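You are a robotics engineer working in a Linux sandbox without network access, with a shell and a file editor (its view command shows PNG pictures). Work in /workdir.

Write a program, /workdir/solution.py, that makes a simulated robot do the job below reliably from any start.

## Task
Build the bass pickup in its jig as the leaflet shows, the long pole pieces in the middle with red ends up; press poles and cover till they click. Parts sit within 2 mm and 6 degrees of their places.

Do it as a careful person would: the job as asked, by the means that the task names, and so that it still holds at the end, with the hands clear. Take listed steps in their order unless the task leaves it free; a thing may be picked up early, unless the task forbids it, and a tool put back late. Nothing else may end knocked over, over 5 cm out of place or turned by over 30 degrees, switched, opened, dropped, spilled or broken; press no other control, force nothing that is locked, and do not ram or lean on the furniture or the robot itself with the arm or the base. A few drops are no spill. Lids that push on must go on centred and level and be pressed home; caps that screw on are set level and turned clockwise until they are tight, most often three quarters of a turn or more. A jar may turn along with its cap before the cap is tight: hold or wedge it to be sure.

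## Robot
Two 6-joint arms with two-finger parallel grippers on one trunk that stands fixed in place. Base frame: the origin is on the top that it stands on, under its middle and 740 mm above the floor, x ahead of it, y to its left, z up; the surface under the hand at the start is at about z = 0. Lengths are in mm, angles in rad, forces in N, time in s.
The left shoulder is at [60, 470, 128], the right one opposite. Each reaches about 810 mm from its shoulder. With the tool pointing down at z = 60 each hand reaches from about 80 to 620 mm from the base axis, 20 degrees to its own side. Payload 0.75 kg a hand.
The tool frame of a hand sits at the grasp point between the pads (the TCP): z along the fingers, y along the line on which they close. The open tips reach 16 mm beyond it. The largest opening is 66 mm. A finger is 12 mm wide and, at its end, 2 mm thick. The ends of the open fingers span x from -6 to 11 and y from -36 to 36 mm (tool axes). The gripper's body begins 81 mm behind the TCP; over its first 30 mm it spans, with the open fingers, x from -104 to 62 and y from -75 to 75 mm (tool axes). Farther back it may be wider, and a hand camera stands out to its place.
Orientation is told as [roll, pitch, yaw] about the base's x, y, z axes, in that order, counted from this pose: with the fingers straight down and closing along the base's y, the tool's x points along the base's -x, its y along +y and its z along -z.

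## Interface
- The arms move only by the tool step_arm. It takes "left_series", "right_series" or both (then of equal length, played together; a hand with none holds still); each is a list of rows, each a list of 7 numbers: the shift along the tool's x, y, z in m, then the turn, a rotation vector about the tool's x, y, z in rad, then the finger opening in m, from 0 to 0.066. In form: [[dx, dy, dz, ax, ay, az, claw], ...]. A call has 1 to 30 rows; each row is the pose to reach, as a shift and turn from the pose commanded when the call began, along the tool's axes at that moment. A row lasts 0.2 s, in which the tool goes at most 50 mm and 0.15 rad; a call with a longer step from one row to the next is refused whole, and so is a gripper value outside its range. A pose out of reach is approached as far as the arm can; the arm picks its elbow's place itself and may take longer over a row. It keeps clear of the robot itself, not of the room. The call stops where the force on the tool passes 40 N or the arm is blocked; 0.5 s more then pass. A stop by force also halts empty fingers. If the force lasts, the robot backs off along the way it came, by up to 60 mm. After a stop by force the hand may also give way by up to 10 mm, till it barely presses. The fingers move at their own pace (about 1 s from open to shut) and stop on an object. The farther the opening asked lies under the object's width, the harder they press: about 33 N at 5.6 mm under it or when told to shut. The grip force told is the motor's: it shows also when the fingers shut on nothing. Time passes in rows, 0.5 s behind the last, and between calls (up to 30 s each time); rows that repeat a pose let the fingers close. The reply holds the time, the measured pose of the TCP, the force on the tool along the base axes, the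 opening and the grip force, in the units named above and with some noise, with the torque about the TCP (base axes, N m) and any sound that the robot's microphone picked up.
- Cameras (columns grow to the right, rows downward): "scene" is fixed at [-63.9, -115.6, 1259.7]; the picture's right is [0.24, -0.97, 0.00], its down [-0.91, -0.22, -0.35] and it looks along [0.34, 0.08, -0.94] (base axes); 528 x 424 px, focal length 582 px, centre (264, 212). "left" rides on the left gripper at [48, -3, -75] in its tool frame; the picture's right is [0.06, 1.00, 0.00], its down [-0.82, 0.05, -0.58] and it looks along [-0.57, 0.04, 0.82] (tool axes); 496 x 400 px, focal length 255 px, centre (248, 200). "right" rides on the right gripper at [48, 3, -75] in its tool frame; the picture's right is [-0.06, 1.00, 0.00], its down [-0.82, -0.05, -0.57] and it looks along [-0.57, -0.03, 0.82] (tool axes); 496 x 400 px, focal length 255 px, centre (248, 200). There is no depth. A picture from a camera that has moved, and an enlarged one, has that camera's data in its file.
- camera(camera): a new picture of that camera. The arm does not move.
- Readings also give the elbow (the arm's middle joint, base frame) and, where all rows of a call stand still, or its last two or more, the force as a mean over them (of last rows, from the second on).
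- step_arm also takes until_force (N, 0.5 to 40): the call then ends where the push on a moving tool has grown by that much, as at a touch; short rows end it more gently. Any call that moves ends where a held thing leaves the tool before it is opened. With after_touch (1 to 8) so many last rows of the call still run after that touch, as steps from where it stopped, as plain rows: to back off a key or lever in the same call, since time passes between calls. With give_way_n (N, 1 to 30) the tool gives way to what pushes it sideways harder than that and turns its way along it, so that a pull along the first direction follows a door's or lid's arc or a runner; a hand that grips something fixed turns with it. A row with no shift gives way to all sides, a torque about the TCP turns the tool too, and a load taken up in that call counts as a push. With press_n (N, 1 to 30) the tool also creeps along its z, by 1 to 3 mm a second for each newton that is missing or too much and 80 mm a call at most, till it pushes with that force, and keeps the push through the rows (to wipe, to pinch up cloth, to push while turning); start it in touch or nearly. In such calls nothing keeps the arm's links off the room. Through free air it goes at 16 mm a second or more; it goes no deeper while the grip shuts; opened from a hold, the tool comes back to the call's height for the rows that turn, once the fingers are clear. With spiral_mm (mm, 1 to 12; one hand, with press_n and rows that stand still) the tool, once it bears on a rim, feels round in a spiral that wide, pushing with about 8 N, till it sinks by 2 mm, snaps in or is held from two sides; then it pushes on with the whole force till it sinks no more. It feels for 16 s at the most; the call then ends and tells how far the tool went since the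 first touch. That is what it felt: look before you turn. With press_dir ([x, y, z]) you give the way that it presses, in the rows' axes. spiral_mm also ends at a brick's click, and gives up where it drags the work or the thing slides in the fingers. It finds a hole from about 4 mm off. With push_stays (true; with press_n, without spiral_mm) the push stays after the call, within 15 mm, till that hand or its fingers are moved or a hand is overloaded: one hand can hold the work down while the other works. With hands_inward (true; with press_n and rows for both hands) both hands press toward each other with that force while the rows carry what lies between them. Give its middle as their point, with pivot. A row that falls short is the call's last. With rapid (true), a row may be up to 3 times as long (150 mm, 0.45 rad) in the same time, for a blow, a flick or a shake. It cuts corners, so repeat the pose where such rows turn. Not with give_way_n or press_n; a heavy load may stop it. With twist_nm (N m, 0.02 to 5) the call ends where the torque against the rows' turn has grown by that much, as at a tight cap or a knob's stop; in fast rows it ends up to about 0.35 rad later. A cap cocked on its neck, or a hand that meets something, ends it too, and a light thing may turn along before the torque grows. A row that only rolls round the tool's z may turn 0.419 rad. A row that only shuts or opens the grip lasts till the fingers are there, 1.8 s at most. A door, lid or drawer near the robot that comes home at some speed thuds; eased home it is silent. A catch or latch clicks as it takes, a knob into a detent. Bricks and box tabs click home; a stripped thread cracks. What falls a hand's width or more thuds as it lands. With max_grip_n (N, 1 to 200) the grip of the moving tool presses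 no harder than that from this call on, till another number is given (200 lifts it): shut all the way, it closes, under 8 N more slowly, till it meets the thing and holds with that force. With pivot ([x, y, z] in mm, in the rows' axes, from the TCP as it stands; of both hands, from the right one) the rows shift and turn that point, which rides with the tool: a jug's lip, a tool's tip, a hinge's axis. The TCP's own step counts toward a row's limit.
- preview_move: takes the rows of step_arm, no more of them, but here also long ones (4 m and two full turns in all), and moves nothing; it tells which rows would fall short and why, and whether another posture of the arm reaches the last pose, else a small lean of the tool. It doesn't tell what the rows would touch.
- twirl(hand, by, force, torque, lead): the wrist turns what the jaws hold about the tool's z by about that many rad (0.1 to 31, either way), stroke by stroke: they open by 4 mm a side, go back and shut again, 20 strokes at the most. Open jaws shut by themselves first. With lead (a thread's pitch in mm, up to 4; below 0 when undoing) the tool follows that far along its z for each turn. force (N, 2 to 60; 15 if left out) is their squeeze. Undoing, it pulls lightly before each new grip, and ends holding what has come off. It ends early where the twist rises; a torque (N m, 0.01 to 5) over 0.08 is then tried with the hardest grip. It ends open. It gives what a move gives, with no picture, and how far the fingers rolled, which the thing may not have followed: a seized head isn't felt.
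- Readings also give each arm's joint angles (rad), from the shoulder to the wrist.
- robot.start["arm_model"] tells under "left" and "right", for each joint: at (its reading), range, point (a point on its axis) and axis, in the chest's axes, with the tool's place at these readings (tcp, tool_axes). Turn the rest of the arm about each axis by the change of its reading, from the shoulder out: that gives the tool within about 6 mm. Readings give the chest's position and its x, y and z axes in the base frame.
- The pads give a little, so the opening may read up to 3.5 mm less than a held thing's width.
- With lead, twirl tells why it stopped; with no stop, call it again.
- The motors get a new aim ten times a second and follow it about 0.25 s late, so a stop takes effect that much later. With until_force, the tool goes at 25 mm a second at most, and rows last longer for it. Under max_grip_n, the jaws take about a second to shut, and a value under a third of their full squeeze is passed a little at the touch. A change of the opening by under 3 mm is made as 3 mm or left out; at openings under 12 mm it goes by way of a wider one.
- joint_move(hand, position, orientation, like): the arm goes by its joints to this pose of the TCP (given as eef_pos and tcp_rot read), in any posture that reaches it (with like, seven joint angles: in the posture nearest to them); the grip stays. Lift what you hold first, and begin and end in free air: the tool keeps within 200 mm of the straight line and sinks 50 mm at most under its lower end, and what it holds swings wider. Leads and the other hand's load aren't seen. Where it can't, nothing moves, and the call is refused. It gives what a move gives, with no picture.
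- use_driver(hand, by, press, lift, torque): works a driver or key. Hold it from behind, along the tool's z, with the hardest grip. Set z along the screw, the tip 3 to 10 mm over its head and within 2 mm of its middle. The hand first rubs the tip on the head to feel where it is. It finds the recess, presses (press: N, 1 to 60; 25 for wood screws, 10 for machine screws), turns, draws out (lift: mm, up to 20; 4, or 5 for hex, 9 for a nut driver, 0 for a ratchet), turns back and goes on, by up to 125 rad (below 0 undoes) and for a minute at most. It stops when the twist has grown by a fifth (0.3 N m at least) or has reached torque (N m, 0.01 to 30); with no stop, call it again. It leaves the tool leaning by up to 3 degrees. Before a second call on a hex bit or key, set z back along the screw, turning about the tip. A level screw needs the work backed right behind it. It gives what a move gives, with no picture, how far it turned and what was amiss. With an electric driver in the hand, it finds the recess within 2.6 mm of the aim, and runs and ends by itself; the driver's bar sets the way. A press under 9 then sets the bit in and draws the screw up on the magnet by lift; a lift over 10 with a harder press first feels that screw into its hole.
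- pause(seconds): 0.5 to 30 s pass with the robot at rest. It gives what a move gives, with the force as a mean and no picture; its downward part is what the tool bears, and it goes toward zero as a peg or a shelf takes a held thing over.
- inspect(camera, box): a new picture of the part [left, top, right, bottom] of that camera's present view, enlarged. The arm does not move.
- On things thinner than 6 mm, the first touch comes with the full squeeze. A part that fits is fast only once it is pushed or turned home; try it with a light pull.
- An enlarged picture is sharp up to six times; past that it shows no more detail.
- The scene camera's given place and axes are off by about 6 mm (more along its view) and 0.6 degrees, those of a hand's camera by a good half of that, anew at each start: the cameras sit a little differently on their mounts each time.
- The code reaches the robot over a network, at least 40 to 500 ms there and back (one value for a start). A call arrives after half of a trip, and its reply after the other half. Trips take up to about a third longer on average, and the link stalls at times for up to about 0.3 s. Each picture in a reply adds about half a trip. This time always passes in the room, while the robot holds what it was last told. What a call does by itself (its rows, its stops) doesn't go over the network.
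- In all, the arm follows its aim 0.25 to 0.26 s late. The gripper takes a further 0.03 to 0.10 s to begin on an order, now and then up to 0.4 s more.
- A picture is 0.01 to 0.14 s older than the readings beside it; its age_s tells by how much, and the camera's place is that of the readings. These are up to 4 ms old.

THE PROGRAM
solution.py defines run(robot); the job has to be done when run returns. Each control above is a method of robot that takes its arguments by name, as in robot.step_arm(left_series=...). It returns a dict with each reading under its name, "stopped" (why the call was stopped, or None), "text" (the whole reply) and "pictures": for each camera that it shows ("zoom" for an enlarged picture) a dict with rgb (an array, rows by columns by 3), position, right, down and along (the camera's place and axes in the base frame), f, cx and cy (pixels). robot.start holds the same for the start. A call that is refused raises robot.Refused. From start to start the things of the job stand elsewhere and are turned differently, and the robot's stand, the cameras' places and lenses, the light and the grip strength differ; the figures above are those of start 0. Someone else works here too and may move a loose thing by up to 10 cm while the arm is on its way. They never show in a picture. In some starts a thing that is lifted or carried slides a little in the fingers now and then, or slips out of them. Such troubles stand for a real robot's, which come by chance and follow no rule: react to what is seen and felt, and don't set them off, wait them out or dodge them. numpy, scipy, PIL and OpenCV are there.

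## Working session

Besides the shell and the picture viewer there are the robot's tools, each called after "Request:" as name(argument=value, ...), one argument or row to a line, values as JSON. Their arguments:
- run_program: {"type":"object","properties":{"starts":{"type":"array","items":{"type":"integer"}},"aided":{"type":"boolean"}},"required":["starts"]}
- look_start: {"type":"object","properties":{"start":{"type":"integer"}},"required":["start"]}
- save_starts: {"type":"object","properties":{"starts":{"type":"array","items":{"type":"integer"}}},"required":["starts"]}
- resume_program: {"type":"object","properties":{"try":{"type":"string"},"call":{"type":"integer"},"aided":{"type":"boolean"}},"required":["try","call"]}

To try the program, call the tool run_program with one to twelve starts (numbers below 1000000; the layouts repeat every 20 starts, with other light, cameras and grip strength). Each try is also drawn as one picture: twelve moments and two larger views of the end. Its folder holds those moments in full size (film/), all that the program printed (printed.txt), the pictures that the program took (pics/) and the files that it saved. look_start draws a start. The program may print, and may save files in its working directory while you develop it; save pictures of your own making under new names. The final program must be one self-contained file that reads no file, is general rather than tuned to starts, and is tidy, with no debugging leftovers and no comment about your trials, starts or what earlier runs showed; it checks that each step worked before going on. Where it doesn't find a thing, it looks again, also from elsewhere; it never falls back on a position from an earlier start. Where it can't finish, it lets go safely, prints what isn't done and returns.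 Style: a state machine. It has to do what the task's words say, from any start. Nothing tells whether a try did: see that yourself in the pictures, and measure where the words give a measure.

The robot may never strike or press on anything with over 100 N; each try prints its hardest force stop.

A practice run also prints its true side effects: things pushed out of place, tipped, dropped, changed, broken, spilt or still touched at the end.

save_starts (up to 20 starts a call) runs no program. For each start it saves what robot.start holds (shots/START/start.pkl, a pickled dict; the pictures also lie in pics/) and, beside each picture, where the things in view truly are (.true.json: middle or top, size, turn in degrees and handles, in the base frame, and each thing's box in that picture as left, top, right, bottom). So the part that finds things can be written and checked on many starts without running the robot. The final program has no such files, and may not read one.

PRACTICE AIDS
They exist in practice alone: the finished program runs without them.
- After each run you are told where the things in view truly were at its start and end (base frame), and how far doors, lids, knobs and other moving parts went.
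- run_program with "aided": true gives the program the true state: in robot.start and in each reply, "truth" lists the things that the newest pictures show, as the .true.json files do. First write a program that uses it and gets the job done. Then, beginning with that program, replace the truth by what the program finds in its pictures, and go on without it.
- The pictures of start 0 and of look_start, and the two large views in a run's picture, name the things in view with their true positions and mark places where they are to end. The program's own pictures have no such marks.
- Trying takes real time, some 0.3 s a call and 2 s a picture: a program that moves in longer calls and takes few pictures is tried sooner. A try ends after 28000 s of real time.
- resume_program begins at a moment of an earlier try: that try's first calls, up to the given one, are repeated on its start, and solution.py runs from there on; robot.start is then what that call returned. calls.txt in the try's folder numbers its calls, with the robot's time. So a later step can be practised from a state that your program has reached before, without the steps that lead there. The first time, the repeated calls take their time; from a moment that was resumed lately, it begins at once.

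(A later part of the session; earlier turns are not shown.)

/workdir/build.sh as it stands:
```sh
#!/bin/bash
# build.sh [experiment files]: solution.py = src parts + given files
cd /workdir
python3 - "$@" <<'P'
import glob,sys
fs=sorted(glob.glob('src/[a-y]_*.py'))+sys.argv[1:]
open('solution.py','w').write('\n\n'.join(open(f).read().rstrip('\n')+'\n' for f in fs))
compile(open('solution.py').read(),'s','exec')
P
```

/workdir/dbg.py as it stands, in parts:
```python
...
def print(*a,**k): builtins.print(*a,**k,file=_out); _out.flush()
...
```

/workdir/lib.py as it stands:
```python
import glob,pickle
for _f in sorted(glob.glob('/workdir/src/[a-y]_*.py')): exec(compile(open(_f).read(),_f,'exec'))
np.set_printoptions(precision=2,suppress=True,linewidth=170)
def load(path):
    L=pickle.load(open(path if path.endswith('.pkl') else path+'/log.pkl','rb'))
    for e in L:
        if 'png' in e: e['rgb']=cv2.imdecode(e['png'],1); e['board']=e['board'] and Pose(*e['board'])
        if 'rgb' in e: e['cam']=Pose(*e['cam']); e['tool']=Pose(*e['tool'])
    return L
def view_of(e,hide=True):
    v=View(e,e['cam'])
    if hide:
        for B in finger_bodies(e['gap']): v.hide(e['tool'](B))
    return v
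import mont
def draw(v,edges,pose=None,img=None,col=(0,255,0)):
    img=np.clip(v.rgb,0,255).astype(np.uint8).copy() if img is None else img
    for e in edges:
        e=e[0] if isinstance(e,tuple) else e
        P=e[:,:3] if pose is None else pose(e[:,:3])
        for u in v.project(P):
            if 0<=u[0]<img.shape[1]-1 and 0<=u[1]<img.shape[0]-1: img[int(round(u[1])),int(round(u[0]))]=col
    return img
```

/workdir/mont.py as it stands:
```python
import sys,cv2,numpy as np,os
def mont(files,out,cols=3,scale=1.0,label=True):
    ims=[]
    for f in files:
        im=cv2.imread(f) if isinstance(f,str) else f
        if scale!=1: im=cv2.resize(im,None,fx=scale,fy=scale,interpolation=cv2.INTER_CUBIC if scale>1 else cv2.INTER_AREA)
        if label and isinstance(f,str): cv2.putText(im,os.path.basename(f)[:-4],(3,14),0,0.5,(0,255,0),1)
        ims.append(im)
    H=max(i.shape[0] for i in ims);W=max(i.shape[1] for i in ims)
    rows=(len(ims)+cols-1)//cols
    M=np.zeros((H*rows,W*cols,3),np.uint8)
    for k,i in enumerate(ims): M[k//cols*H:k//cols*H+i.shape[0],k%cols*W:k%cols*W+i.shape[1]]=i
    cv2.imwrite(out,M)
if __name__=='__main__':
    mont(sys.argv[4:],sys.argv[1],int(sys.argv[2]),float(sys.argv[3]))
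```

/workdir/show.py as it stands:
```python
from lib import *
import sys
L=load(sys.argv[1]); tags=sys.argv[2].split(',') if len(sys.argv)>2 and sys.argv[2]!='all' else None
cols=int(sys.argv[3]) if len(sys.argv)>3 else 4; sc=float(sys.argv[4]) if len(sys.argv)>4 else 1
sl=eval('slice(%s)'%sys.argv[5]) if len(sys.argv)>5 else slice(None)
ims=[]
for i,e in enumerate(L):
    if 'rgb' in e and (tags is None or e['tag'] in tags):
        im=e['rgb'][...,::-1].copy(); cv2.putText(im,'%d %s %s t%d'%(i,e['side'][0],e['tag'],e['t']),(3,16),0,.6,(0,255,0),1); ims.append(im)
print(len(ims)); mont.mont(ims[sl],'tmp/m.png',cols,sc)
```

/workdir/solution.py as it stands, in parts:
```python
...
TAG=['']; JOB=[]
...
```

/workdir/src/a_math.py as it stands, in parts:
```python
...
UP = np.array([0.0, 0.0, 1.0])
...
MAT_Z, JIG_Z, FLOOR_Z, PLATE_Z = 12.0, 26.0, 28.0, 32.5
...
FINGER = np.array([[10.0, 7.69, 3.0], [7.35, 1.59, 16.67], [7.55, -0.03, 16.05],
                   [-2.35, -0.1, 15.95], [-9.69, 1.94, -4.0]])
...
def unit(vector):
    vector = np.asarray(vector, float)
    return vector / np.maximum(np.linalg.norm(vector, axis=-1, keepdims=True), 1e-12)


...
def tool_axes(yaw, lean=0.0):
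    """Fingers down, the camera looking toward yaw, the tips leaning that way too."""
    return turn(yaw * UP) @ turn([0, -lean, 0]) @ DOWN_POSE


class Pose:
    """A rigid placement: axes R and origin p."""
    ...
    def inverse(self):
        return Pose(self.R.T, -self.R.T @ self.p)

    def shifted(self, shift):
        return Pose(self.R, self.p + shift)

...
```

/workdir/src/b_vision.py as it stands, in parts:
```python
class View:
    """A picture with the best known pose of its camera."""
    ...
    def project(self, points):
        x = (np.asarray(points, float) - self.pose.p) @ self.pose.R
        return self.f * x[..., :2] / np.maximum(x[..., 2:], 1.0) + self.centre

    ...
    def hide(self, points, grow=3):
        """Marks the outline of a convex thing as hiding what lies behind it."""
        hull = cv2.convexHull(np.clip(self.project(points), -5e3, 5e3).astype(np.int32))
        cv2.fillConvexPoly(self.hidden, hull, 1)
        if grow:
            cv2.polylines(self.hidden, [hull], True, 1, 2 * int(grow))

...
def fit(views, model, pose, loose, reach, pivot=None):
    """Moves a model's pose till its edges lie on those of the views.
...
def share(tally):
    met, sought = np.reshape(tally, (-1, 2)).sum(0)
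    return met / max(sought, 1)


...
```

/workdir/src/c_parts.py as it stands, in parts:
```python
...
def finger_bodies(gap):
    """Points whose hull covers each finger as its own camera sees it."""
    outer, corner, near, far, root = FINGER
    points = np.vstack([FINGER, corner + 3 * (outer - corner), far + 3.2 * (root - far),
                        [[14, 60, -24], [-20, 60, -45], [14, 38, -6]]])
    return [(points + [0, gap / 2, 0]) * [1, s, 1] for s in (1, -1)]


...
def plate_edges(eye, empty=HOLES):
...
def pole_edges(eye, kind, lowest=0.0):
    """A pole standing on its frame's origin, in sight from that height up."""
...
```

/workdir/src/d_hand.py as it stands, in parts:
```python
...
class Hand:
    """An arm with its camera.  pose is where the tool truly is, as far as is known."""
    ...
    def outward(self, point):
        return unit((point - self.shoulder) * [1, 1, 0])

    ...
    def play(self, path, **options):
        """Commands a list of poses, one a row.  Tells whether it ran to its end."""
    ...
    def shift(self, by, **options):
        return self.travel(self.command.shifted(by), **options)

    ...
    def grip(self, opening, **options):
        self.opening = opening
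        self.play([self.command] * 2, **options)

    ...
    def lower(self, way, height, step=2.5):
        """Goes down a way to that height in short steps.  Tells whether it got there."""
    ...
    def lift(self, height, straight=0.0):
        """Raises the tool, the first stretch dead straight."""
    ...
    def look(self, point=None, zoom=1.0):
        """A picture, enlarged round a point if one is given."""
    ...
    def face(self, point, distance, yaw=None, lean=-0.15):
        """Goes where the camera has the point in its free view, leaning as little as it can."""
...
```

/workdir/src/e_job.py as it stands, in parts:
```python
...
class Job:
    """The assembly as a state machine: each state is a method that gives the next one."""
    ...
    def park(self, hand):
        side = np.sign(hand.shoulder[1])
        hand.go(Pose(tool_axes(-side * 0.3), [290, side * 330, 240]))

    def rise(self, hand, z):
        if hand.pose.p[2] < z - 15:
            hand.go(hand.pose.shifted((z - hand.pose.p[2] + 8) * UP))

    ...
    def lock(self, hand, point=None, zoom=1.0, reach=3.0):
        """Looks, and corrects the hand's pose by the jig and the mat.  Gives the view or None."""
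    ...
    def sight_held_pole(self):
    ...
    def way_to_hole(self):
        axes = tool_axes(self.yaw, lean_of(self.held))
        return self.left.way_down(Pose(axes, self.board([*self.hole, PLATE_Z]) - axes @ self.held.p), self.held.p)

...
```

View /workdir/tmp/m.png

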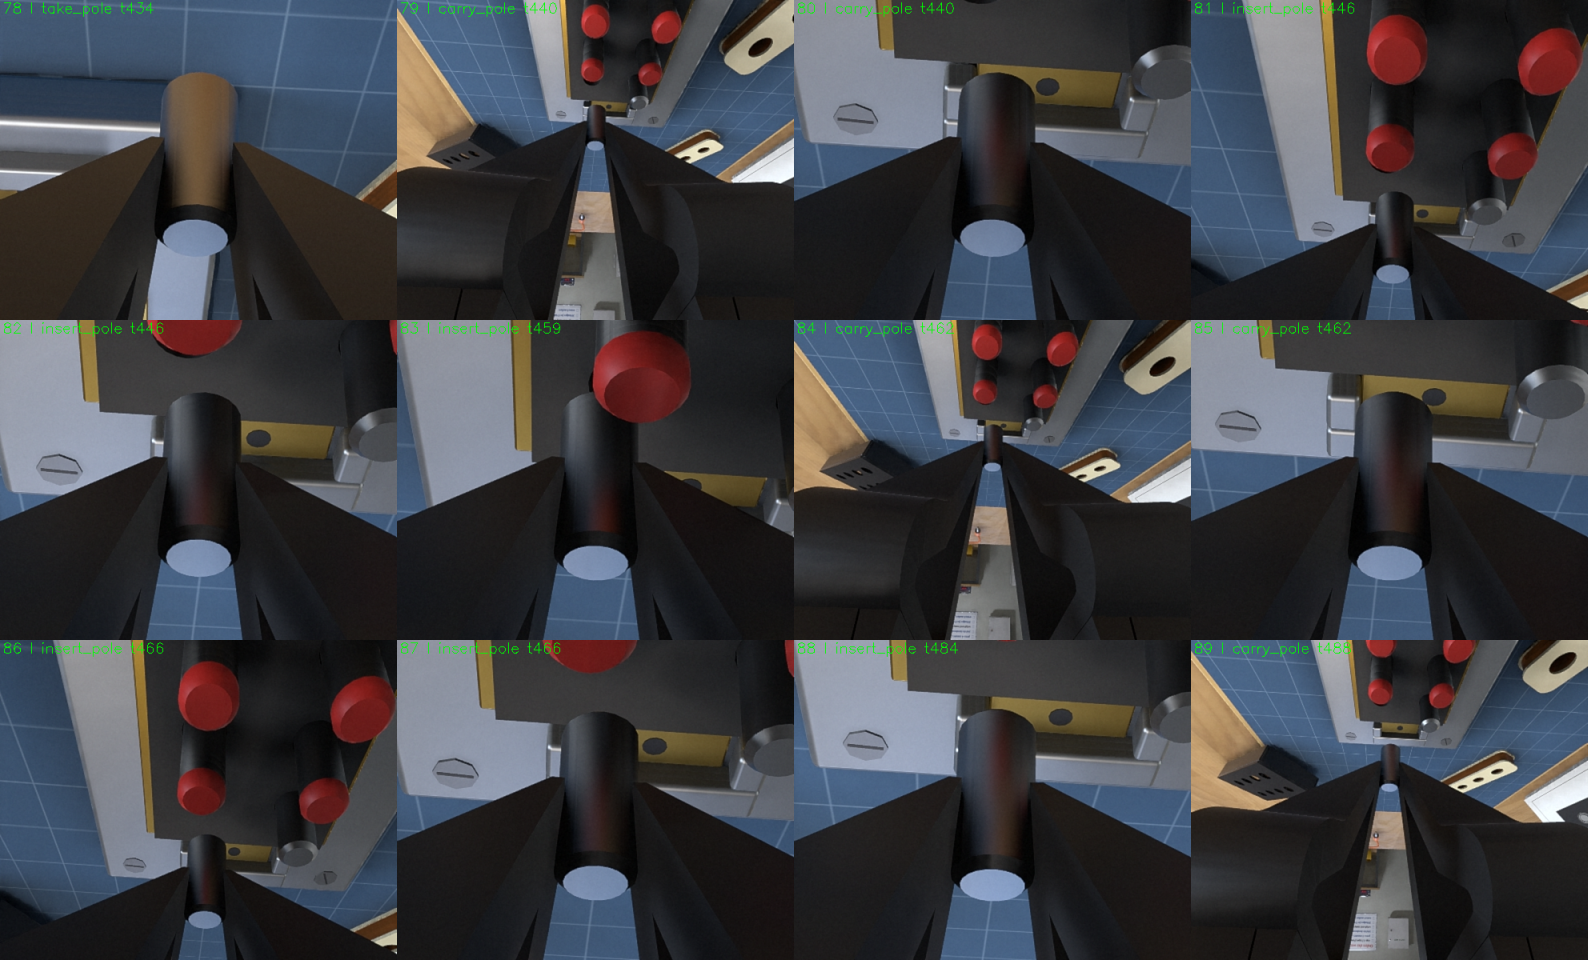

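```bash
cd /workdir && grep -l spiral runs/*/calls.txt; grep -n spiral *.py | head; head -5 runs/012_start3/calls.txt; wc -l runs/012_start3/calls.txt; ls runs/012_start3 | head -20; cat e2.py; sed -n 1,200p e1.py | head -90
```

```text
1 1.9 s step_arm
2 4.6 s step_arm
3 5.0 s inspect
4 7.6 s step_arm
5 7.9 s camera
545 runs/012_start3/calls.txt
calls.txt
dbg.txt
film
film.png
log.pkl
pics
printed.txt
solution.py
def run(robot):
    L=Hand(robot,'left'); R=Hand(robot,'right'); d=np.radians; out=[]
    R.go(Pose(DOWN_POSE,[280,-300,230]))
    A=tool_axes(d(-80),d(24))
    L.go(Pose(A,[345,-30,170])); L.go(Pose(A,[345,-40,130]))
    def rec(t): out.append((t,L.reply['time'],L.chain.inverse(L.command,L.q)[0],L.q.copy(),L.force.copy(),np.array(L.reply['left_wrist_torque'])))
    for k in range(10): L.play([L.command]); rec('null')
    c=L.command
    for k in range(14): L.play([c@Pose(turn([0,0,1e-4*(k%2==0)]))]); rec('tiny')
    for k in range(14): L.play([c@Pose(turn([0,2e-3*(k%2==0),0]))]); rec('small')
    for j,amp,n in((1,.04,8),(2,.025,8),(4,.016,8),(0,.008,6)):
        q0=L.chain.inverse(L.command,L.q)[0]
        for a in np.r_[np.arange(1,n+1),np.arange(n-1,-n-1,-1),np.arange(-n+1,1)]:
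            q=q0.copy(); q[j]+=a*amp/n; L.play([L.chain.forward(q)[0]]); rec('j%d'%j)
    pickle.dump(out,open('out.pkl','wb'))
def relock(h, board, views, empty=HOLES, loose=(.03,4), reach=3.0):
    v=views[-1]
    around=board.inverse()(v.on_plane(v.size*[.5,.3],MAT_Z))
    G=on_mat(v,grid_edges((14,14),around),board)
    P,tal=fit(views,lambda e:plate_edges(e,empty)+[(G,'grid')],board,[loose[0]]*3+[loose[1]]*3,reach,around)
    old=h.pose; h.correct(board@P.inverse()@h.pose)
    print(' fix',h.pose.p-old.p,np.degrees(turn_of(h.pose.R@old.R.T)),tal.tolist())
def truth(h,name):
    r=h.robot.camera(camera=h.side)
    return [(t['centre'],t['tilt']) for t in (r['truth']['things'] if isinstance(r['truth'],dict) else r['truth']) if name in t['name']]
def extra(r): return [l for l in r['text'].split('\n') if not l.startswith(('left','right','chest','time','stops so'))]
def lean_of(h): return np.arctan2(-h.R[0,2],-h.R[2,2])
KP=np.array([43,265,227,10,37,10])*1000.
def run(robot):
  global SHOW
  try:
    L=Hand(robot,'left'); R=Hand(robot,'right'); d=np.radians
    R.go(Pose(DOWN_POSE,[280,-300,230]))
    board=level(0,[345,-50,0]); A=tool_axes(d(-80),d(24))
    L.go(Pose(tool_axes(d(-80),d(10)),[330,20,170]))
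    v=L.look(); P=find_plate(v,board.p); L.correct(board@P.inverse()@L.pose); relock(L,board,[L.look()])
    L.go(Pose(tool_axes(d(-80)),[275,100,80]))
    v=L.look(L.pose(TIP),2); v.pose=L.mount; v.hidden[:]=0
    sh,q=camera_shift(v,L.gap); print(sh,q); L.mount=L.mount.shifted(sh)
    L.go(Pose(A,[340,-10,110])); relock(L,board,[L.look()],reach=6)
    empty=list(HOLES)
    for n,(src,hole,mode) in enumerate([((35,173),(-12.5,-9.5),0),((-10,215),(12.5,-9.5),1),((80,173),(-12.5,9.5),2)]):
        top=board([*src,38.0]); print('POLE',n,mode)
        G=np.array([2.6,0,10.0]); goal=Pose(A,top-5*UP-A@G)
        L.opening=26; L.hover(goal,G,28); tag('rack'); relock(L,board,[L.look()],[]); v=L.look(top,4)
        Q,tal=fit([v],lambda e:pole_edges(e,'long',10),level(0,top-26*UP),[.003,.003,1e-4,3,3,.3],2.5,26*UP); print('pole',Q.p,tal[:,0]); top=Q(26*UP); goal=Pose(A,top-5*UP-A@G)
        L.approach(goal,G,0); print('at',L.pose(G)-goal(G))
        L.grip(0); held=L.pose.inverse()@Q; held.p[1]=0; p0=L.pose(held.p); L.turn_round(); print('gap',L.gap,'lean',np.degrees(lean_of(held)),held.p,L.pose(held.p)-p0)
        for k in range(12):
            e=L.pose(held.p)-p0
            if e[2]>11: break
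            L.shift([-.7*e[0],-.7*e[1],3],rest=0); print(L.pose(held.p)-p0,end=' ')
        L.shift(UP*40,step=15); tag('held'); v=L.look(L.pose(held(13*UP)),4); held,tal=held_pole(v,L.pose,'long',held); print('\nheld',np.degrees(lean_of(held)),held.p,tal[:,0])
        foot=held.p; B=tool_axes(d(-80),lean_of(held))
        H=board([*hole,PLATE_Z]); goal=Pose(B,H-B@foot)
        L.hover(goal,foot,28); tag('over'); relock(L,board,[L.look()],empty); SHOW=n==0
        L.approach(goal,foot,8); relock(L,board,[L.look(H,2)],empty,reach=1.5)
        L.approach(goal,foot,0.5); SHOW=False; tag('near'); L.look(H+8*UP,4)
        out=unit((H-L.chain.points[0])*[1,1,0]); still=0
        for k in range(8):
            z=L.pose(foot)[2]; r=L.shift(-1.5*UP,rest=0); print(L.pose(foot)-H,L.force,extra(r))
            still+=z-L.pose(foot)[2]<0.4
            if still>1: break
        tag('in'); L.look(H+8*UP,4)
        if (L.pose(foot)-H)[2]<-1.5:
            c0=L.chain.inverse(L.command,L.q)[0]; J=L.chain.forward(L.q)[1]
            for k in range(1,12):
                if mode==0: r=L.shift(-3*UP-1.0*out,rest=1)
                elif mode==1: r=L.play([L.chain.forward(c0+J[:3].T@[0,0,-2.3*k]/KP)[0]]*2)
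                else: r=L.play([L.command]*4,press_n=2.5*k,press_dir=[float(x) for x in L.command.R.T@unit(-UP-.33*out)])
                print(k,L.pose(foot)-H,np.degrees(turn_of(L.pose.R@B.T)).round(1),L.force.round(),extra(r),r['stopped'])
                if r['stopped'] or any('click' in x for x in extra(r)): break
            tag('pressed'); L.look(H+8*UP,4)
            L.travel(L.chain.forward(c0)[0],step=8,rest=1); print('eased',L.pose(foot)-H)
        L.grip(20); print('opened',L.pose(foot)-H); L.turn_round(); L.shift(UP*25,step=10); tag('after'); L.look(H+8*UP,4); empty.remove(hole)
        L.go(L.pose.shifted(UP*40)); print(truth(L,'long'),truth(L,'baseplate'))
  finally: dump()
```

```bash
cd /workdir && python3 -c "
import json,glob
f=sorted(glob.glob('shots/3/pics/*.true.json'))[0]; d=json.load(open(f)); print(json.dumps(d)[:1500])"; tail -30 runs/012_start3/printed.txt | cut -c1-220
```

```text
{"time_s": 0.0, "things": [{"name": "pickup coil", "centre": [424.0, -179.0, 18.0], "size": [85.0, 24.0, 12.0], "yaw": -121.0, "tilt": 0, "foot_top_z": [12.0, 24.0]}, {"name": "pickup coil", "centre": [429.0, -33.0, 18.0], "size": [85.0, 24.0, 12.0], "yaw": 65.0, "tilt": 0, "foot_top_z": [12.0, 24.0], "box": [40, 144, 91, 170]}, {"name": "short pole piece", "centre": [380.0, 165.0, 23.0], "size": [10.0, 10.0, 22.0], "yaw": -90.0, "tilt": 0, "foot_top_z": [12.0, 34.0], "box": [241, 141, 250, 153]}, {"name": "long pole piece", "centre": [425.0, 165.0, 25.0], "size": [10.0, 10.0, 26.0], "yaw": -90.0, "tilt": 0, "foot_top_z": [12.0, 38.0], "box": [238, 175, 246, 189]}, {"name": "long pole piece", "centre": [335.0, 165.0, 25.0], "size": [10.0, 10.0, 26.0], "yaw": -90.0, "tilt": 0, "foot_top_z": [12.0, 38.0], "box": [245, 100, 254, 113]}, {"name": "short pole piece", "centre":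 [380.0, 81.0, 23.0], "size": [10.0, 10.0, 22.0], "yaw": -90.0, "tilt": 0, "foot_top_z": [12.0, 34.0], "box": [166, 134, 177, 146]}, {"name": "short pole piece", "centre": [425.0, 81.0, 23.0], "size": [10.0, 10.0, 22.0], "yaw": -90.0, "tilt": 0, "foot_top_z": [12.0, 34.0], "box": [168, 170, 179, 182]}, {"name": "long pole piece", "centre": [380.0, 123.0, 25.0], "size": [10.0, 10.0, 26.0], "yaw": -90.0, "tilt": 0, "foot_top_z": [12.0, 38.0], "box": [203, 137, 214, 151]}, {"name": "long pole piece", "centre": [425.0, 123.0, 25.0], "size": [10.0, 10.0, 26.0], "yaw": -90.0, "tilt": 0, "foot_top_z": [12.0, 38.0], "
```

```bash
cd /workdir && cat > dbg.py <<'E'
import pickle, builtins, os, time as _time
LOG=[]; STATES=[]; CALLS=[0]; TAG=['']; JOB=[]
np.set_printoptions(precision=2,suppress=True,linewidth=190,legacy='1.25')
_out=open('dbg.txt','w')
def print(*a,**k): builtins.print(*a,**k,file=_out); _out.flush()
_look=Hand.look
def _l(self,point=None,zoom=1.0):
    v=_look(self,point,zoom); keep(v,self.side,self.pose,self.gap,self.reply['time']); return v
def keep(v,side,pose,gap,t):
    ok,j=cv2.imencode('.png',v.rgb.astype(np.uint8))
    LOG.append(dict(tag=TAG[0],side=side,png=j,f=v.f,cx=v.centre[0]+.5,cy=v.centre[1]+.5,cam=(v.pose.R,v.pose.p),tool=(pose.R,pose.p),gap=gap,t=t,job=freeze({k:x for k,x in vars(JOB[0]).items() if k not in('left','right','tries','hand')}) if JOB else None,board=None if not JOB or JOB[0].board is None else (JOB[0].board.R,JOB[0].board.p)))
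Hand.look=_l
def tag(t): TAG[0]=t
def note(): return '#%d t%d'%(len(LOG),LOG[-1]['t'] if LOG else 0)
def dump(): pickle.dump(LOG,open('log.pkl','wb')); pickle.dump(STATES,open('states.pkl','wb'))
class Counted:
    def __init__(s,r): s._r=r; s.start=r.start; s.Refused=r.Refused
    def __getattr__(s,n):
        f=getattr(s._r,n)
        def g(**k):
            CALLS[0]+=1
            return f(**k)
        return g
def freeze(o,top=False):
    if isinstance(o,Counted): return '__robot__'
    if isinstance(o,Hand) and not top: return '__hand__'+o.side
    if isinstance(o,dict): return {k:(freeze(v,k in('left','right')) if k not in('pictures','rgb') else None) for k,v in o.items()}
    if isinstance(o,list): return [freeze(v) for v in o]
    if isinstance(o,tuple): return tuple(freeze(v) for v in o)
    if type(o).__name__=='method': return '__method__'+o.__name__
    if hasattr(o,'__dict__') and type(o).__name__ in globals(): return {'__cls__':type(o).__name__,**freeze(vars(o))}
    return o
def thaw(o,robot):
    if isinstance(o,str) and o=='__robot__': return robot
    if isinstance(o,dict):
        d={k:thaw(v,robot) for k,v in o.items() if k!='__cls__'}
        if '__cls__' in o:
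            x=object.__new__(globals()[o['__cls__']]); vars(x).update(d); return x
        return d
    if isinstance(o,list): return [thaw(v,robot) for v in o]
    if isinstance(o,tuple): return tuple(thaw(v,robot) for v in o)
    return o
def begin(robot):
    robot=Counted(robot)
    if robot.start['time']>0.5:
        name,calls,t,frozen=pickle.load(open('/workdir/resume.pkl','rb')); job=thaw(frozen,robot); CALLS[0]=calls
        for k,v in vars(job).items():
            if isinstance(v,str) and v.startswith('__hand__'): setattr(job,k,getattr(job,v[8:]))
            if isinstance(v,str) and v.startswith('__method__'): setattr(job,k,getattr(job,v[10:]))
        for h in (job.left,job.right): h.lens['rgb']=np.zeros((400,496,3),np.uint8)
        print('resumed',name,calls,t,robot.start['time'])
    else: job,name=Job(robot),'locate'
    JOB.append(job); return job,getattr(job,name)
def drive(job,state,until=lambda s:False):
    while state:
        tag(state.__name__); STATES.append((state.__name__,CALLS[0],max(job.left.reply['time'],job.right.reply['time']),freeze(job)))
        if until(state): return state
        state=state()
def guarded(f):
    try: f()
    except Trouble as t: print('TROUBLE',t,TAG,note())
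    except Exception:
        import traceback; print(traceback.format_exc()); builtins.print('CRASH')
    finally: dump()
E
cat > dbgrun.py <<'E'
def run(robot):
    job,state=begin(robot)
    guarded(lambda: drive(job,state))
    for h in (job.left,job.right): job.rise(h,150); job.park(h)
E
cat > resume.py <<'E'
import pickle,sys
S=pickle.load(open(sys.argv[1]+'/states.pkl','rb'))
if len(sys.argv)<3: print(' '.join('%d:%s@%d'%(i,s[0],s[1]) for i,s in enumerate(S)))
else:
    s=S[int(sys.argv[2])]; pickle.dump(s,open('/workdir/resume.pkl','wb')); print(s[:3], [l for l in open(sys.argv[1]+'/calls.txt') if l.startswith('%d '%s[1])])
E
cat > e3.py <<'E'
def scene_look(job,point,zoom=6):
    cam=View(SC[0]); size=np.round(cam.size/zoom); c=np.round(cam.project(point)-size/2)
    v=View(job.robot.inspect(camera='scene',box=[int(x) for x in (*c,*(c+size))])['pictures']['zoom']); keep(v,'scene',Pose(),0,job.left.reply['time'])
SC=[]
def extra(r): return [l for l in r['text'].split('\n') if not l.startswith(('left','right','chest','time','stops so'))]
def run(robot):
    job,state=begin(robot); SC.append(robot.start['pictures']['scene'])
    offs=[(0,2.0),(1.5,-1.5),(-2,0),(0,-2),(2,0),(0,0),(1,1),(0,3)]
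    def insert_pole():
        self=job; hand, mouth = self.left, self.board([*self.hole, PLATE_Z])
        off=np.r_[offs[len(job.seated)],0]
        def way_():
            w=self.way_to_hole(); w.goal=w.goal.shifted(off); return w
        hand.lower(way_(), 15)
        self.lock(hand, mouth, 2, 1.5); self.sight_held_pole()
        tag('side'); self.lock(job.right,mouth,2); job.right.look(mouth+12*UP,6); scene_look(job,mouth)
        way, clicks = way_(), hand.clicks
        hand.lower(way, 1.0)
        print(' aim', self.hole, off[:2], hand.pose(way.point)-mouth,note())
        job.right.look(mouth+12*UP,6); eased=hand.command
        d=[float(x) for x in hand.command.R.T@unit(-UP-.2*hand.outward(mouth))]
        t=hand.reply['time']
        hand.play([hand.command]*2,press_n=10,spiral_mm=4,press_dir=d)
        print(hand.pose(way.point)-mouth,hand.force,hand.reply['time']-t,extra(hand.reply)); job.right.look(mouth+12*UP,6)
        hand.command=hand.reading
        if (hand.pose(way.point)-mouth)[2]<-3:
            hand.grip(20); hand.lift(42,straight=6); return self.check_pole
        hand.lift(45); offs[len(job.seated)]=(0,0)
        return self.carry_pole if self.sight_held_pole() else self.let_go
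    job.insert_pole=insert_pole
    def go():
        s=drive(job,state,lambda s:s.__name__=='choose_hole')
        job.right.face(job.board(PLATE_Z*UP),290,np.radians(35),0.55); job.lock(job.right,reach=6)
        drive(job,s,lambda s:len(job.seated)==6)
    f0=globals()['freeze']
    globals()['freeze']=lambda o,top=False: None if type(o).__name__=='function' else f0(o,top)
    guarded(go)
    for h in (job.left,job.right): job.rise(h,150); job.park(h)
E
./build.sh dbg.py e3.py
```

```text
(no output)
```

Request:
run_program(
  starts=[3,8],
)

```text
start 3: the program ran to its end; ended at 563 s after 467 calls; force stops 0; side effects: none; picture: runs/013_start3/film.png
truly, at the start (base frame, mm): pickup coil middle [424.0, -179.0, 18.0], turned -121.0 degrees; pickup coil middle [429.0, -33.0, 18.0], turned 65.0 degrees; short pole piece middle [380.0, 165.0, 23.0], turned -90.0 degrees; long pole piece middle [425.0, 165.0, 25.0], turned -90.0 degrees; long pole piece middle [335.0, 165.0, 25.0], turned -90.0 degrees; short pole piece middle [380.0, 81.0, 23.0], turned -90.0 degrees; short pole piece middle [425.0, 81.0, 23.0], turned -90.0 degrees; long pole piece middle [380.0, 123.0, 25.0], turned -90.0 degrees; long pole piece middle [425.0, 123.0, 25.0], turned -90.0 degrees; short pole piece middle [335.0, 123.0, 23.0], turned -90.0 degrees; pickup cover middle [214.0, -196.0, 20.0], turned -143.0 degrees; pickup baseplate middle [345.0, -50.0, 29.0], turned -90.0 degrees; pickup project board middle [365.0, -50.0, 16.0], turned -90.0 degrees; tour t-shirt middle [364.0, 436.0, 35.0], its own corners (two of the hem, then the upper outer ends) [[388.0, 376.0, 1.0], [341.0, 427.0, 1.0], [375.0, 542.0, 1.0], [403.0, 460.0, 1.0]], the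 middle of its top edge [386.0, 452.0, 77.0], 17% lying open; pickup leaflet middle [625.0, -38.0, 133.0], turned -88.0 degrees; orange patch plug middle [328.0, -489.0, 7.0], turned 11.0 degrees
truly, at the end (base frame, mm): pickup coil middle [423.0, -178.0, 18.0], turned -120.0 degrees; pickup coil middle [427.0, -32.0, 18.0], turned 65.0 degrees; short pole piece middle [378.0, 166.0, 23.0], turned -90.0 degrees; long pole piece middle [355.0, -35.0, 41.0], turned -103.0 degrees; long pole piece middle [330.0, -48.0, 37.0], turned -180.0 degrees; short pole piece middle [330.0, -72.0, 37.0], turned -180.0 degrees; short pole piece middle [423.0, 82.0, 23.0], turned -90.0 degrees; long pole piece middle [355.0, -64.0, 37.0], turned 0.0 degrees; long pole piece middle [329.0, -16.0, 37.0], turned -177.0 degrees; short pole piece middle [356.0, -84.0, 42.0], turned -66.0 degrees; pickup cover middle [213.0, -196.0, 20.0], turned -143.0 degrees; tour t-shirt middle [364.0, 436.0, 35.0], its own corners (two of the hem, then the upper outer ends) [[388.0, 376.0, 1.0], [341.0, 427.0, 1.0], [375.0, 542.0, 1.0], [403.0, 460.0, 1.0]], the middle of its top edge [386.0, 452.0, 77.0], 17% lying open; red patch plug middle [253.0, -489.0, 7.0], turned 8.0 degrees; orange patch plug middle [292.0, -489.0, 7.0], turned 172.0 degrees; orange patch plug middle [328.0, -489.0, 7.0], turned 11.0 degrees; red patch lead middle [235.0, -600.0, 3.0]

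start 8: the program ran to its end; ended at 412 s after 343 calls; force stops 0; side effects: none; picture: runs/013_start8/film.png
truly, at the start (base frame, mm): pickup coil middle [330.0, -308.0, 18.0], turned -49.0 degrees; pickup coil middle [430.0, -168.0, 18.0], turned 143.0 degrees; short pole piece middle [330.0, 115.0, 23.0], turned -90.0 degrees; long pole piece middle [375.0, 115.0, 25.0], turned -90.0 degrees; long pole piece middle [285.0, 115.0, 25.0], turned -90.0 degrees; short pole piece middle [330.0, 31.0, 23.0], turned -90.0 degrees; short pole piece middle [375.0, 31.0, 23.0], turned -90.0 degrees; long pole piece middle [330.0, 73.0, 25.0], turned -90.0 degrees; long pole piece middle [375.0, 73.0, 25.0], turned -90.0 degrees; short pole piece middle [285.0, 73.0, 23.0], turned -90.0 degrees; pickup baseplate middle [295.0, -100.0, 29.0], turned -90.0 degrees; pickup project board middle [315.0, -100.0, 16.0], turned -90.0 degrees; pickup leaflet middle [591.0, -99.0, 133.0], turned -90.0 degrees; tour t-shirt middle [314.0, 386.0, 35.0], its own corners (two of the hem, then the upper outer ends) [[338.0, 326.0, 1.0], [291.0, 377.0, 1.0], [325.0, 492.0, 1.0], [353.0, 410.0, 1.0]], the middle of its top edge [336.0, 402.0, 77.0], 17% lying open
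truly, at the end (base frame, mm): pickup coil middle [329.0, -307.0, 18.0], turned -49.0 degrees; pickup coil middle [429.0, -167.0, 18.0], turned 143.0 degrees; short pole piece middle [329.0, 116.0, 23.0], turned -90.0 degrees; long pole piece middle [306.0, -90.0, 41.0], turned -89.0 degrees; long pole piece middle [281.0, -109.0, 41.0], turned -92.0 degrees; short pole piece middle [329.0, 32.0, 23.0], turned -90.0 degrees; short pole piece middle [374.0, 32.0, 23.0], turned -90.0 degrees; long pole piece middle [308.0, -118.0, 37.0], turned -11.0 degrees; long pole piece middle [281.0, -80.0, 37.0], turned 0.0 degrees; short pole piece middle [284.0, 74.0, 23.0], turned -90.0 degrees; pickup cover middle [196.0, -209.0, 22.0], turned 44.0 degrees; tour t-shirt middle [314.0, 386.0, 35.0], its own corners (two of the hem, then the upper outer ends) [[338.0, 326.0, 1.0], [291.0, 377.0, 1.0], [325.0, 492.0, 1.0], [353.0, 410.0, 1.0]], the middle of its top edge [336.0, 402.0, 77.0], 17% lying open; pickup baseplate middle [294.0, -99.0, 29.0], turned -90.0 degrees; orange patch plug middle [278.0, -539.0, 7.0], turned 11.0 degrees; orange patch plug middle [242.0, -539.0, 7.0], turned 172.0 degrees; red patch plug middle [203.0, -539.0, 7.0], turned 8.0 degrees
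```

```bash
cd /workdir && for s in 3 8; do echo == $s; cut -c1-420 runs/013_start$s/dbg.txt | grep -v "tally\|grasp\|hover\|fix" | head -50; done; python3 show.py runs/013_start8 side 5 0.6 0,15
```

```text
== 3
board [351.76 -43.72   0.  ] 1.096247199620191 [1.04 1.73 1.71] [array([0.04, 0.04, 0.04, 0.1 , 0.05, 0.05]), array([0.5 , 0.44, 0.56, 0.1 , 0.45, 0.48])]
 aim (12.5, -9.5) [0. 2.] [-0.37  2.72 -0.36] #25 t84
[-0.28  1.95 -6.84] [ 0.7 -6.4 16.6] 18.099999999999994 ['the left tool went since the first touch: [-0.3, 1.5, -6.1]']
 seated None t 120.1
  slid [-0.71  0.01  0.99] 0.0739651418015409
 aim (-12.5, -9.5) [ 1.5 -1.5] [ 1.43 -1.69  1.35] #41 t161
[ 0.97 -1.28 -5.07] [-4.7  8.5 -1.4] 12.0 ['the left tool went since the first touch: [-1.3, 2.8, -4.7]', 'stopped in row 2 (left hand): it sank and bears again, or is held from two sides; the commanded pose is now the measured one']
 seated None t 195.9
 aim (12.5, 9.5) [-2  0] [-1.9   0.14 -0.04] #57 t243
[ -0.83   3.66 -10.06] [-4.9  6.7 -2.6] 10.599999999999994 ['the left tool went since the first touch: [0.7, 5.6, -9.1]', 'stopped in row 2 (left hand): it sank and bears again, or is held from two sides; the commanded pose is now the measured one']
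 seated None t 271.3
  slid [-0.26  0.02  0.67] -0.6230621843170511
 aim (-12.5, 9.5) [ 0 -2] [ 1.48 -4.94  8.03] #73 t321
[-0.57 -0.88  2.07] [-0.3  0.3  0.4] 10.100000000000023 ['the left tool went since the first touch: [-2.2, 4.0, -6.1]', 'stopped in row 2 (left hand): it sank and bears again, or is held from two sides; the commanded pose is now the measured one']
  slid [-5.39 -0.02 -4.68] -13.345542690385766
 aim (-12.5, 9.5) [0 0] [1.42 1.43 0.05] #83 t355
[-0.27  5.1  -4.99] [-8.1 13.4 -3.7] 5.899999999999977 ['the left tool went since the first touch: [-1.8, 3.8, -5.1]', 'stopped in row 2 (left hand): it sank and bears again, or is held from two sides; the commanded pose is now the measured one']
 seated None t 382.4
  slid [-1.01  0.06  1.33] -0.9386053334922693
 aim (12.5, -28.5) [2 0] [ 3.82 -1.46  1.36] #101 t437
[ 0.21 -0.48 -9.37] [ 10.1 -13.5  16.4] 17.899999999999977 ['the left tool went since the first touch: [-3.9, 1.4, -8.0]']
 seated None t 474.6
 aim (-12.5, -28.5) [0 0] [0.41 0.   1.01] #122 t527
[ 0.08  6.58 -8.83] [-6.5 12.  -2.4] 7.7000000000000455 ['the left tool went since the first touch: [-0.5, 7.8, -9.0]', 'stopped in row 2 (left hand): it sank and bears again, or is held from two sides; the commanded pose is now the measured one']
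 seated None t 554.2
== 8
board [ 297.47 -102.4     0.  ] 0.173278650151785 [ 5.58  4.65 17.31] [array([0.03, 0.12, 0.26, 0.05, 0.14, 0.04]), array([0.06, 0.06, 0.09, 0.03, 0.1 , 0.05])]
  slid [-0.83 -0.11  0.39] 0.17383982274198323
 aim (12.5, -9.5) [0. 2.] [ 0.1   2.16 -0.3 ] #25 t77
[ 1.45 -1.19 -6.79] [-8.6  7.3  6.9] 18.0 ['the left tool went since the first touch: [0.6, -1.2, -6.8]']
 seated None t 114.7
  slid [-0.46 -0.15  1.19] -1.2435815084679667
 aim (-12.5, -9.5) [ 1.5 -1.5] [ 1.58 -1.84  1.43] #41 t159
[-1.47  0.08 -8.03] [ 3.3 -6.6  1.8] 9.599999999999994 ['the left tool went since the first touch: [-3.8, 4.4, -7.9]', 'heard: snap', 'stopped in row 2 (left hand): it sank and bears again, or is held from two sides; the commanded pose is now the measured one']
 seated [-0.06  0.58  0.08] t 189.3
 aim (12.5, 9.5) [-2  0] [-1.42 -0.06  0.7 ] #57 t234
[-1.22  0.18 -5.78] [ 3.6 -6.   1.7] 9.099999999999994 ['the left tool went since the first touch: [-0.5, 2.4, -2.5]', 'heard: snap', 'stopped in row 2 (left hand): it sank and bears again, or is held from two sides; the commanded pose is now the measured one']
 seated [-0.04  0.58  0.16] t 259.9
  slid [-0.48 -0.08  0.73] -0.6479864150622444
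 aim (-12.5, 9.5) [ 0 -2] [ 0.05 -2.16  0.54] #73 t307
[-0.32 -3.29 -6.81] [ 3.8 -8.1  1.8] 12.899999999999977 ['the left tool went since the first touch: [-1.4, 1.4, -6.7]', 'stopped in row 2 (left hand): it sank and bears again, or is held from two sides; the commanded pose is now the measured one']
 seated None t 336.9
TROUBLE too many tries: ('pole', (12.5, -28.5)) ['find_pole'] #107 t403
20
```

View /workdir/tmp/m.png

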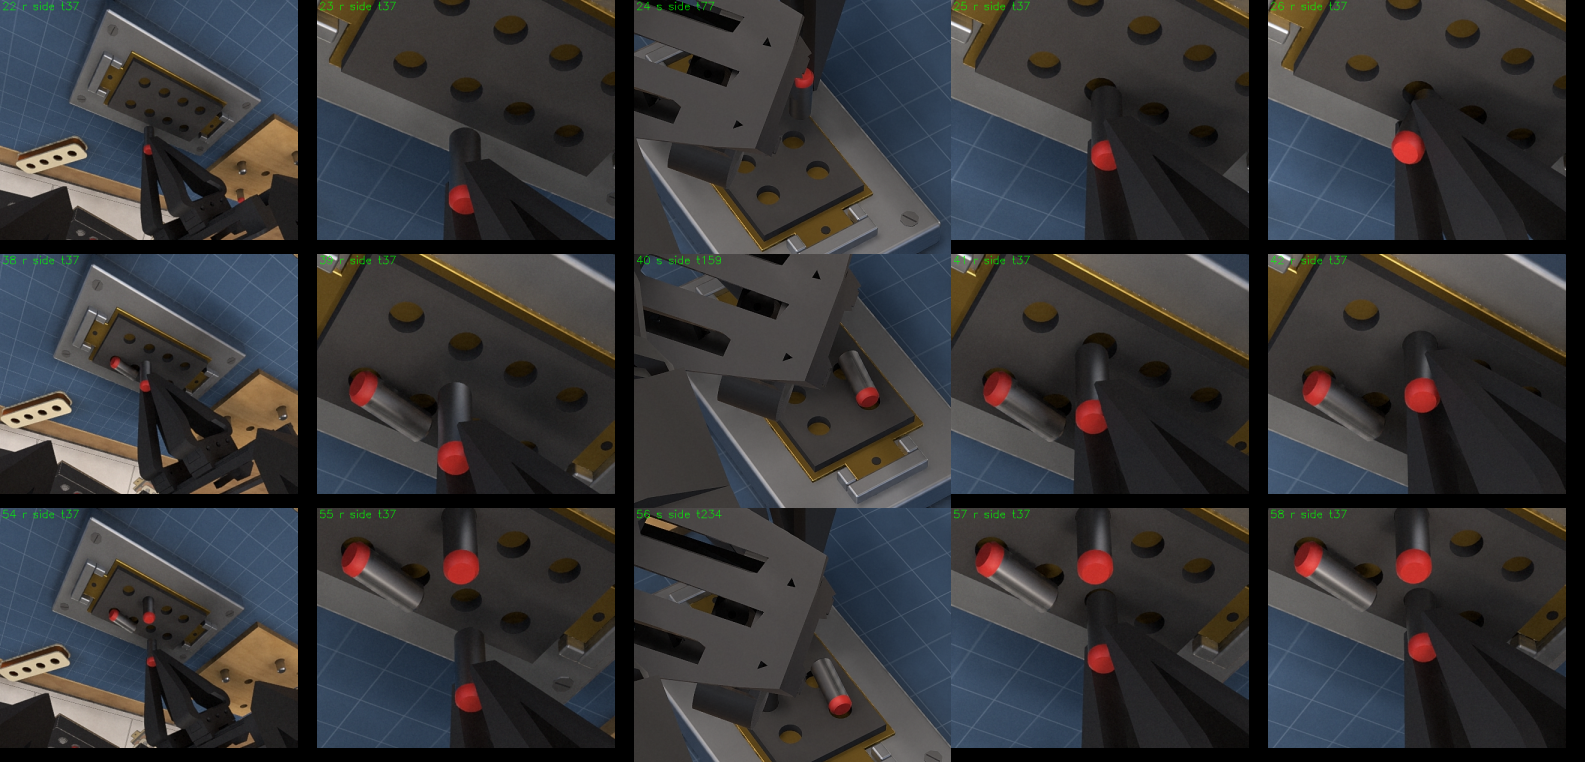

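```bash
cd /workdir
cat >> lib.py <<'E'
def thawed(o):
    if isinstance(o,dict):
        d={k:thawed(v) for k,v in o.items() if k!='__cls__'}
        if '__cls__' in o:
            x=object.__new__(globals()[o['__cls__']]); vars(x).update(d); return x
        return d
    if isinstance(o,(list,tuple)): return type(o)(thawed(v) for v in o)
    return o
def save(ims,cols=4,sc=1): mont.mont([im[...,::-1] for im in ims],'/workdir/tmp/m.png',cols,sc)
E
cat > an1.py <<'E'
from lib import *
ims=[]
for run in ('runs/013_start3','runs/013_start8'):
    L=load(run)
    for i,e in enumerate(L):
        if e['side']=='scene':
            l,r=L[i-3],L[i-1]; J=thawed(r['job']); kind=J['kind']; B=r['board']
            vl,vr=view_of(l),view_of(r)
            P=l['tool']@J['held']
            pose,t=fit([vr],lambda eye:plate_edges(eye),B,[.002]*3+[1,1,1],1.0,[0,0,32]); vr.pose=B@pose.inverse()@vr.pose
            for s,F in zip((1,-1),finger_bodies(l['gap'])):
                pts=np.vstack([FINGER,[[-10,8,-4],[-2.4,2,16]]]); pts=l['tool']((pts+[0,l['gap']/2,0])*[1,s,1])
                if (pts.mean(0)-P.p)@(vr.pose.p-P.p)*1>0 and (l['tool'].R[:,1]*s)@(vr.pose.p-P.p)>0: vr.hide(pts,3)
            Q,tal=fit([vl,vr],lambda eye:pole_edges(eye,kind),P,[.03,.03,1e-4,2,2,2],1.2,13*UP)
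            Q1,tal1=fit([vl],lambda eye:pole_edges(eye,kind),P,[.03,.03,1e-4,2,2,2],.6,13*UP)
            print(run[-6:],i,kind,J['hole'],'foot',Q.p-P.p,'top',Q(22*UP)-P(22*UP),share(t).round(2),(tal-tal1).tolist())
            ims.append(draw(vr,pole_edges(Q.inverse()(vr.pose.p),kind),Q)[100:340,120:380])
save(ims,6,1)
E
python3 an1.py
```

```text
start3 24 long (12.5, -9.5) foot [ 0. -0. -0.] top [ 0. -0. -0.] 0.05 [[0, 8], [0, 7], [0, 9], [3, 34], [0, 24]]
start3 40 long (-12.5, -9.5) foot [-0.02 -0.04 -0.04] top [-0.   -0.06 -0.04] 0.03 [[0, 10], [0, 10], [0, 11], [0, 36], [0, 24]]
start3 56 long (12.5, 9.5) foot [ 0.   -0.05 -0.05] top [ 0.   -0.07 -0.05] 0.05 [[2, 9], [0, 9], [0, 10], [3, 36], [0, 24]]
start3 72 long (-12.5, 9.5) foot [-0.  0.  0.] top [-0.  0.  0.] 0.05 [[0, 9], [0, 9], [0, 10], [0, 36], [0, 24]]
start3 82 long (-12.5, 9.5) foot [-0.02  0.2   0.3 ] top [-0.02  0.28  0.31] 0.03 [[0, 20], [6, 16], [0, 8], [8, 32], [0, 24]]
start3 100 short (12.5, -28.5) foot [-0.    0.01  0.01] top [-0.    0.02  0.01] 0.02 [[0, 7], [0, 6], [0, 9], [4, 30], [2, 24]]
start3 121 short (-12.5, -28.5) foot [ 0.   -0.04 -0.04] top [ 0.   -0.05 -0.04] 0.05 [[0, 7], [1, 7], [0, 9], [5, 27], [0, 24]]
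start8 24 long (12.5, -9.5) foot [-0.06 -0.19 -0.25] top [-0.04 -0.41 -0.25] 0.71 [[10, 12], [10, 13], [11, 10], [27, 36], [23, 24]]
start8 40 long (-12.5, -9.5) foot [ 0.03 -0.05 -0.02] top [ 0.1  -0.08 -0.02] 0.64 [[10, 14], [16, 16], [13, 14], [36, 37], [20, 24]]
start8 56 long (12.5, 9.5) foot [-0.09 -0.31 -0.36] top [-0.04 -0.61 -0.37] 0.62 [[9, 13], [-2, 15], [13, 14], [12, 37], [11, 24]]
start8 72 long (-12.5, 9.5) foot [-0.5  -0.22 -0.37] top [-0.19 -0.55 -0.38] 0.53 [[8, 13], [0, 15], [11, 12], [10, 37], [9, 24]]
```

View /workdir/tmp/m.png

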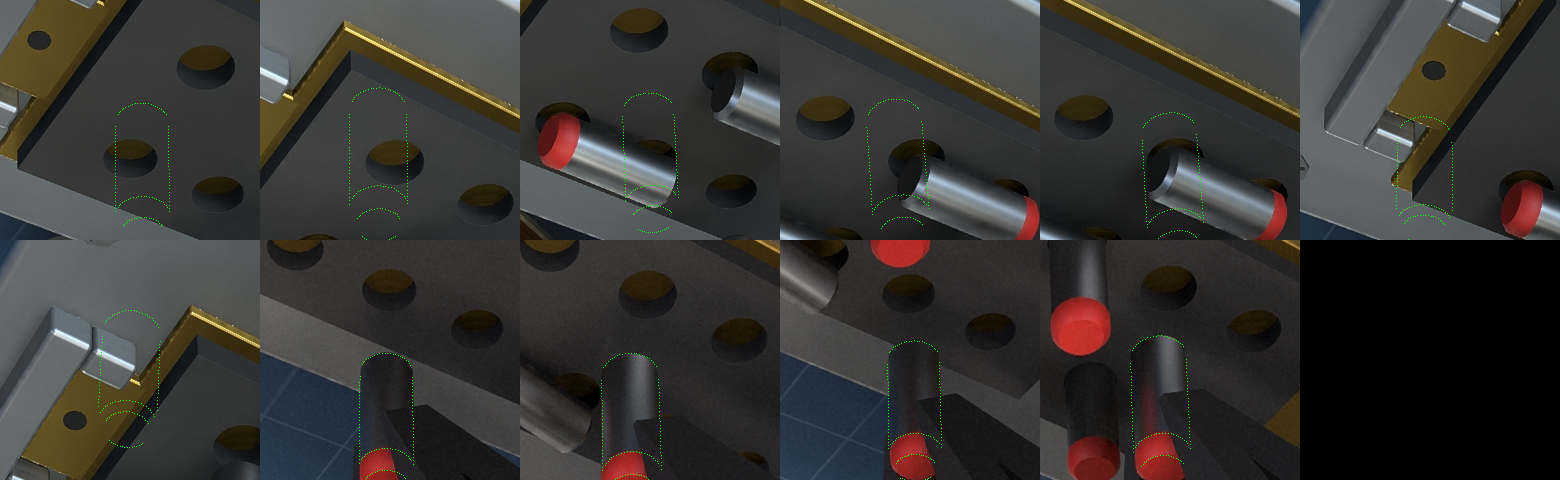

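```bash
cd /workdir && cat >> dbg.py <<'E'
MOVES=[]
_play=Hand.play
def _p(self,path,**o):
    r=_play(self,path,**o)
    MOVES.append(dict(tag=TAG[0],side=self.side,t=self.reply['time'],n=len(path),c=self.chain.inverse(self.command,self.q)[0],q=self.q.copy(),cmd=self.command.p.copy(),read=self.reading.p.copy(),pose=(self.pose.R,self.pose.p),f=self.force.copy(),gap=self.gap,call=CALLS[0],pics=len(LOG)))
    return r
Hand.play=_p
_dump=dump
def dump(): _dump(); pickle.dump(MOVES,open('moves.pkl','wb'))
E
cat > e2.py <<'E'
def run(robot):
    job,state=begin(robot); L=job.left; job.park(job.right)
    A=tool_axes(-np.pi/2,0.45); P=np.array([345,-60,120.]); out=L.outward(P); sl=UP+.1*out+.12*np.cross(UP,out)
    for name,step,n,rows in (('a',2.5,12,1),('b',1.0,24,1),('c',0.5,30,1),('d',2.5,12,4),('e',5,6,2)):
        tag('go'); L.go(Pose(A,P+60*sl)); L.shift(-30*sl,step=12); tag(name); L.play([L.command]); robot.pause(seconds=4); L.play([L.command])
        for k in range(n): L.shift(-step*sl,step=step/rows*1.2 if rows>1 else 30)
        for k in range(4): L.play([L.command])
    dump()
E
./build.sh dbg.py e2.py
```

```text
(no output)
```

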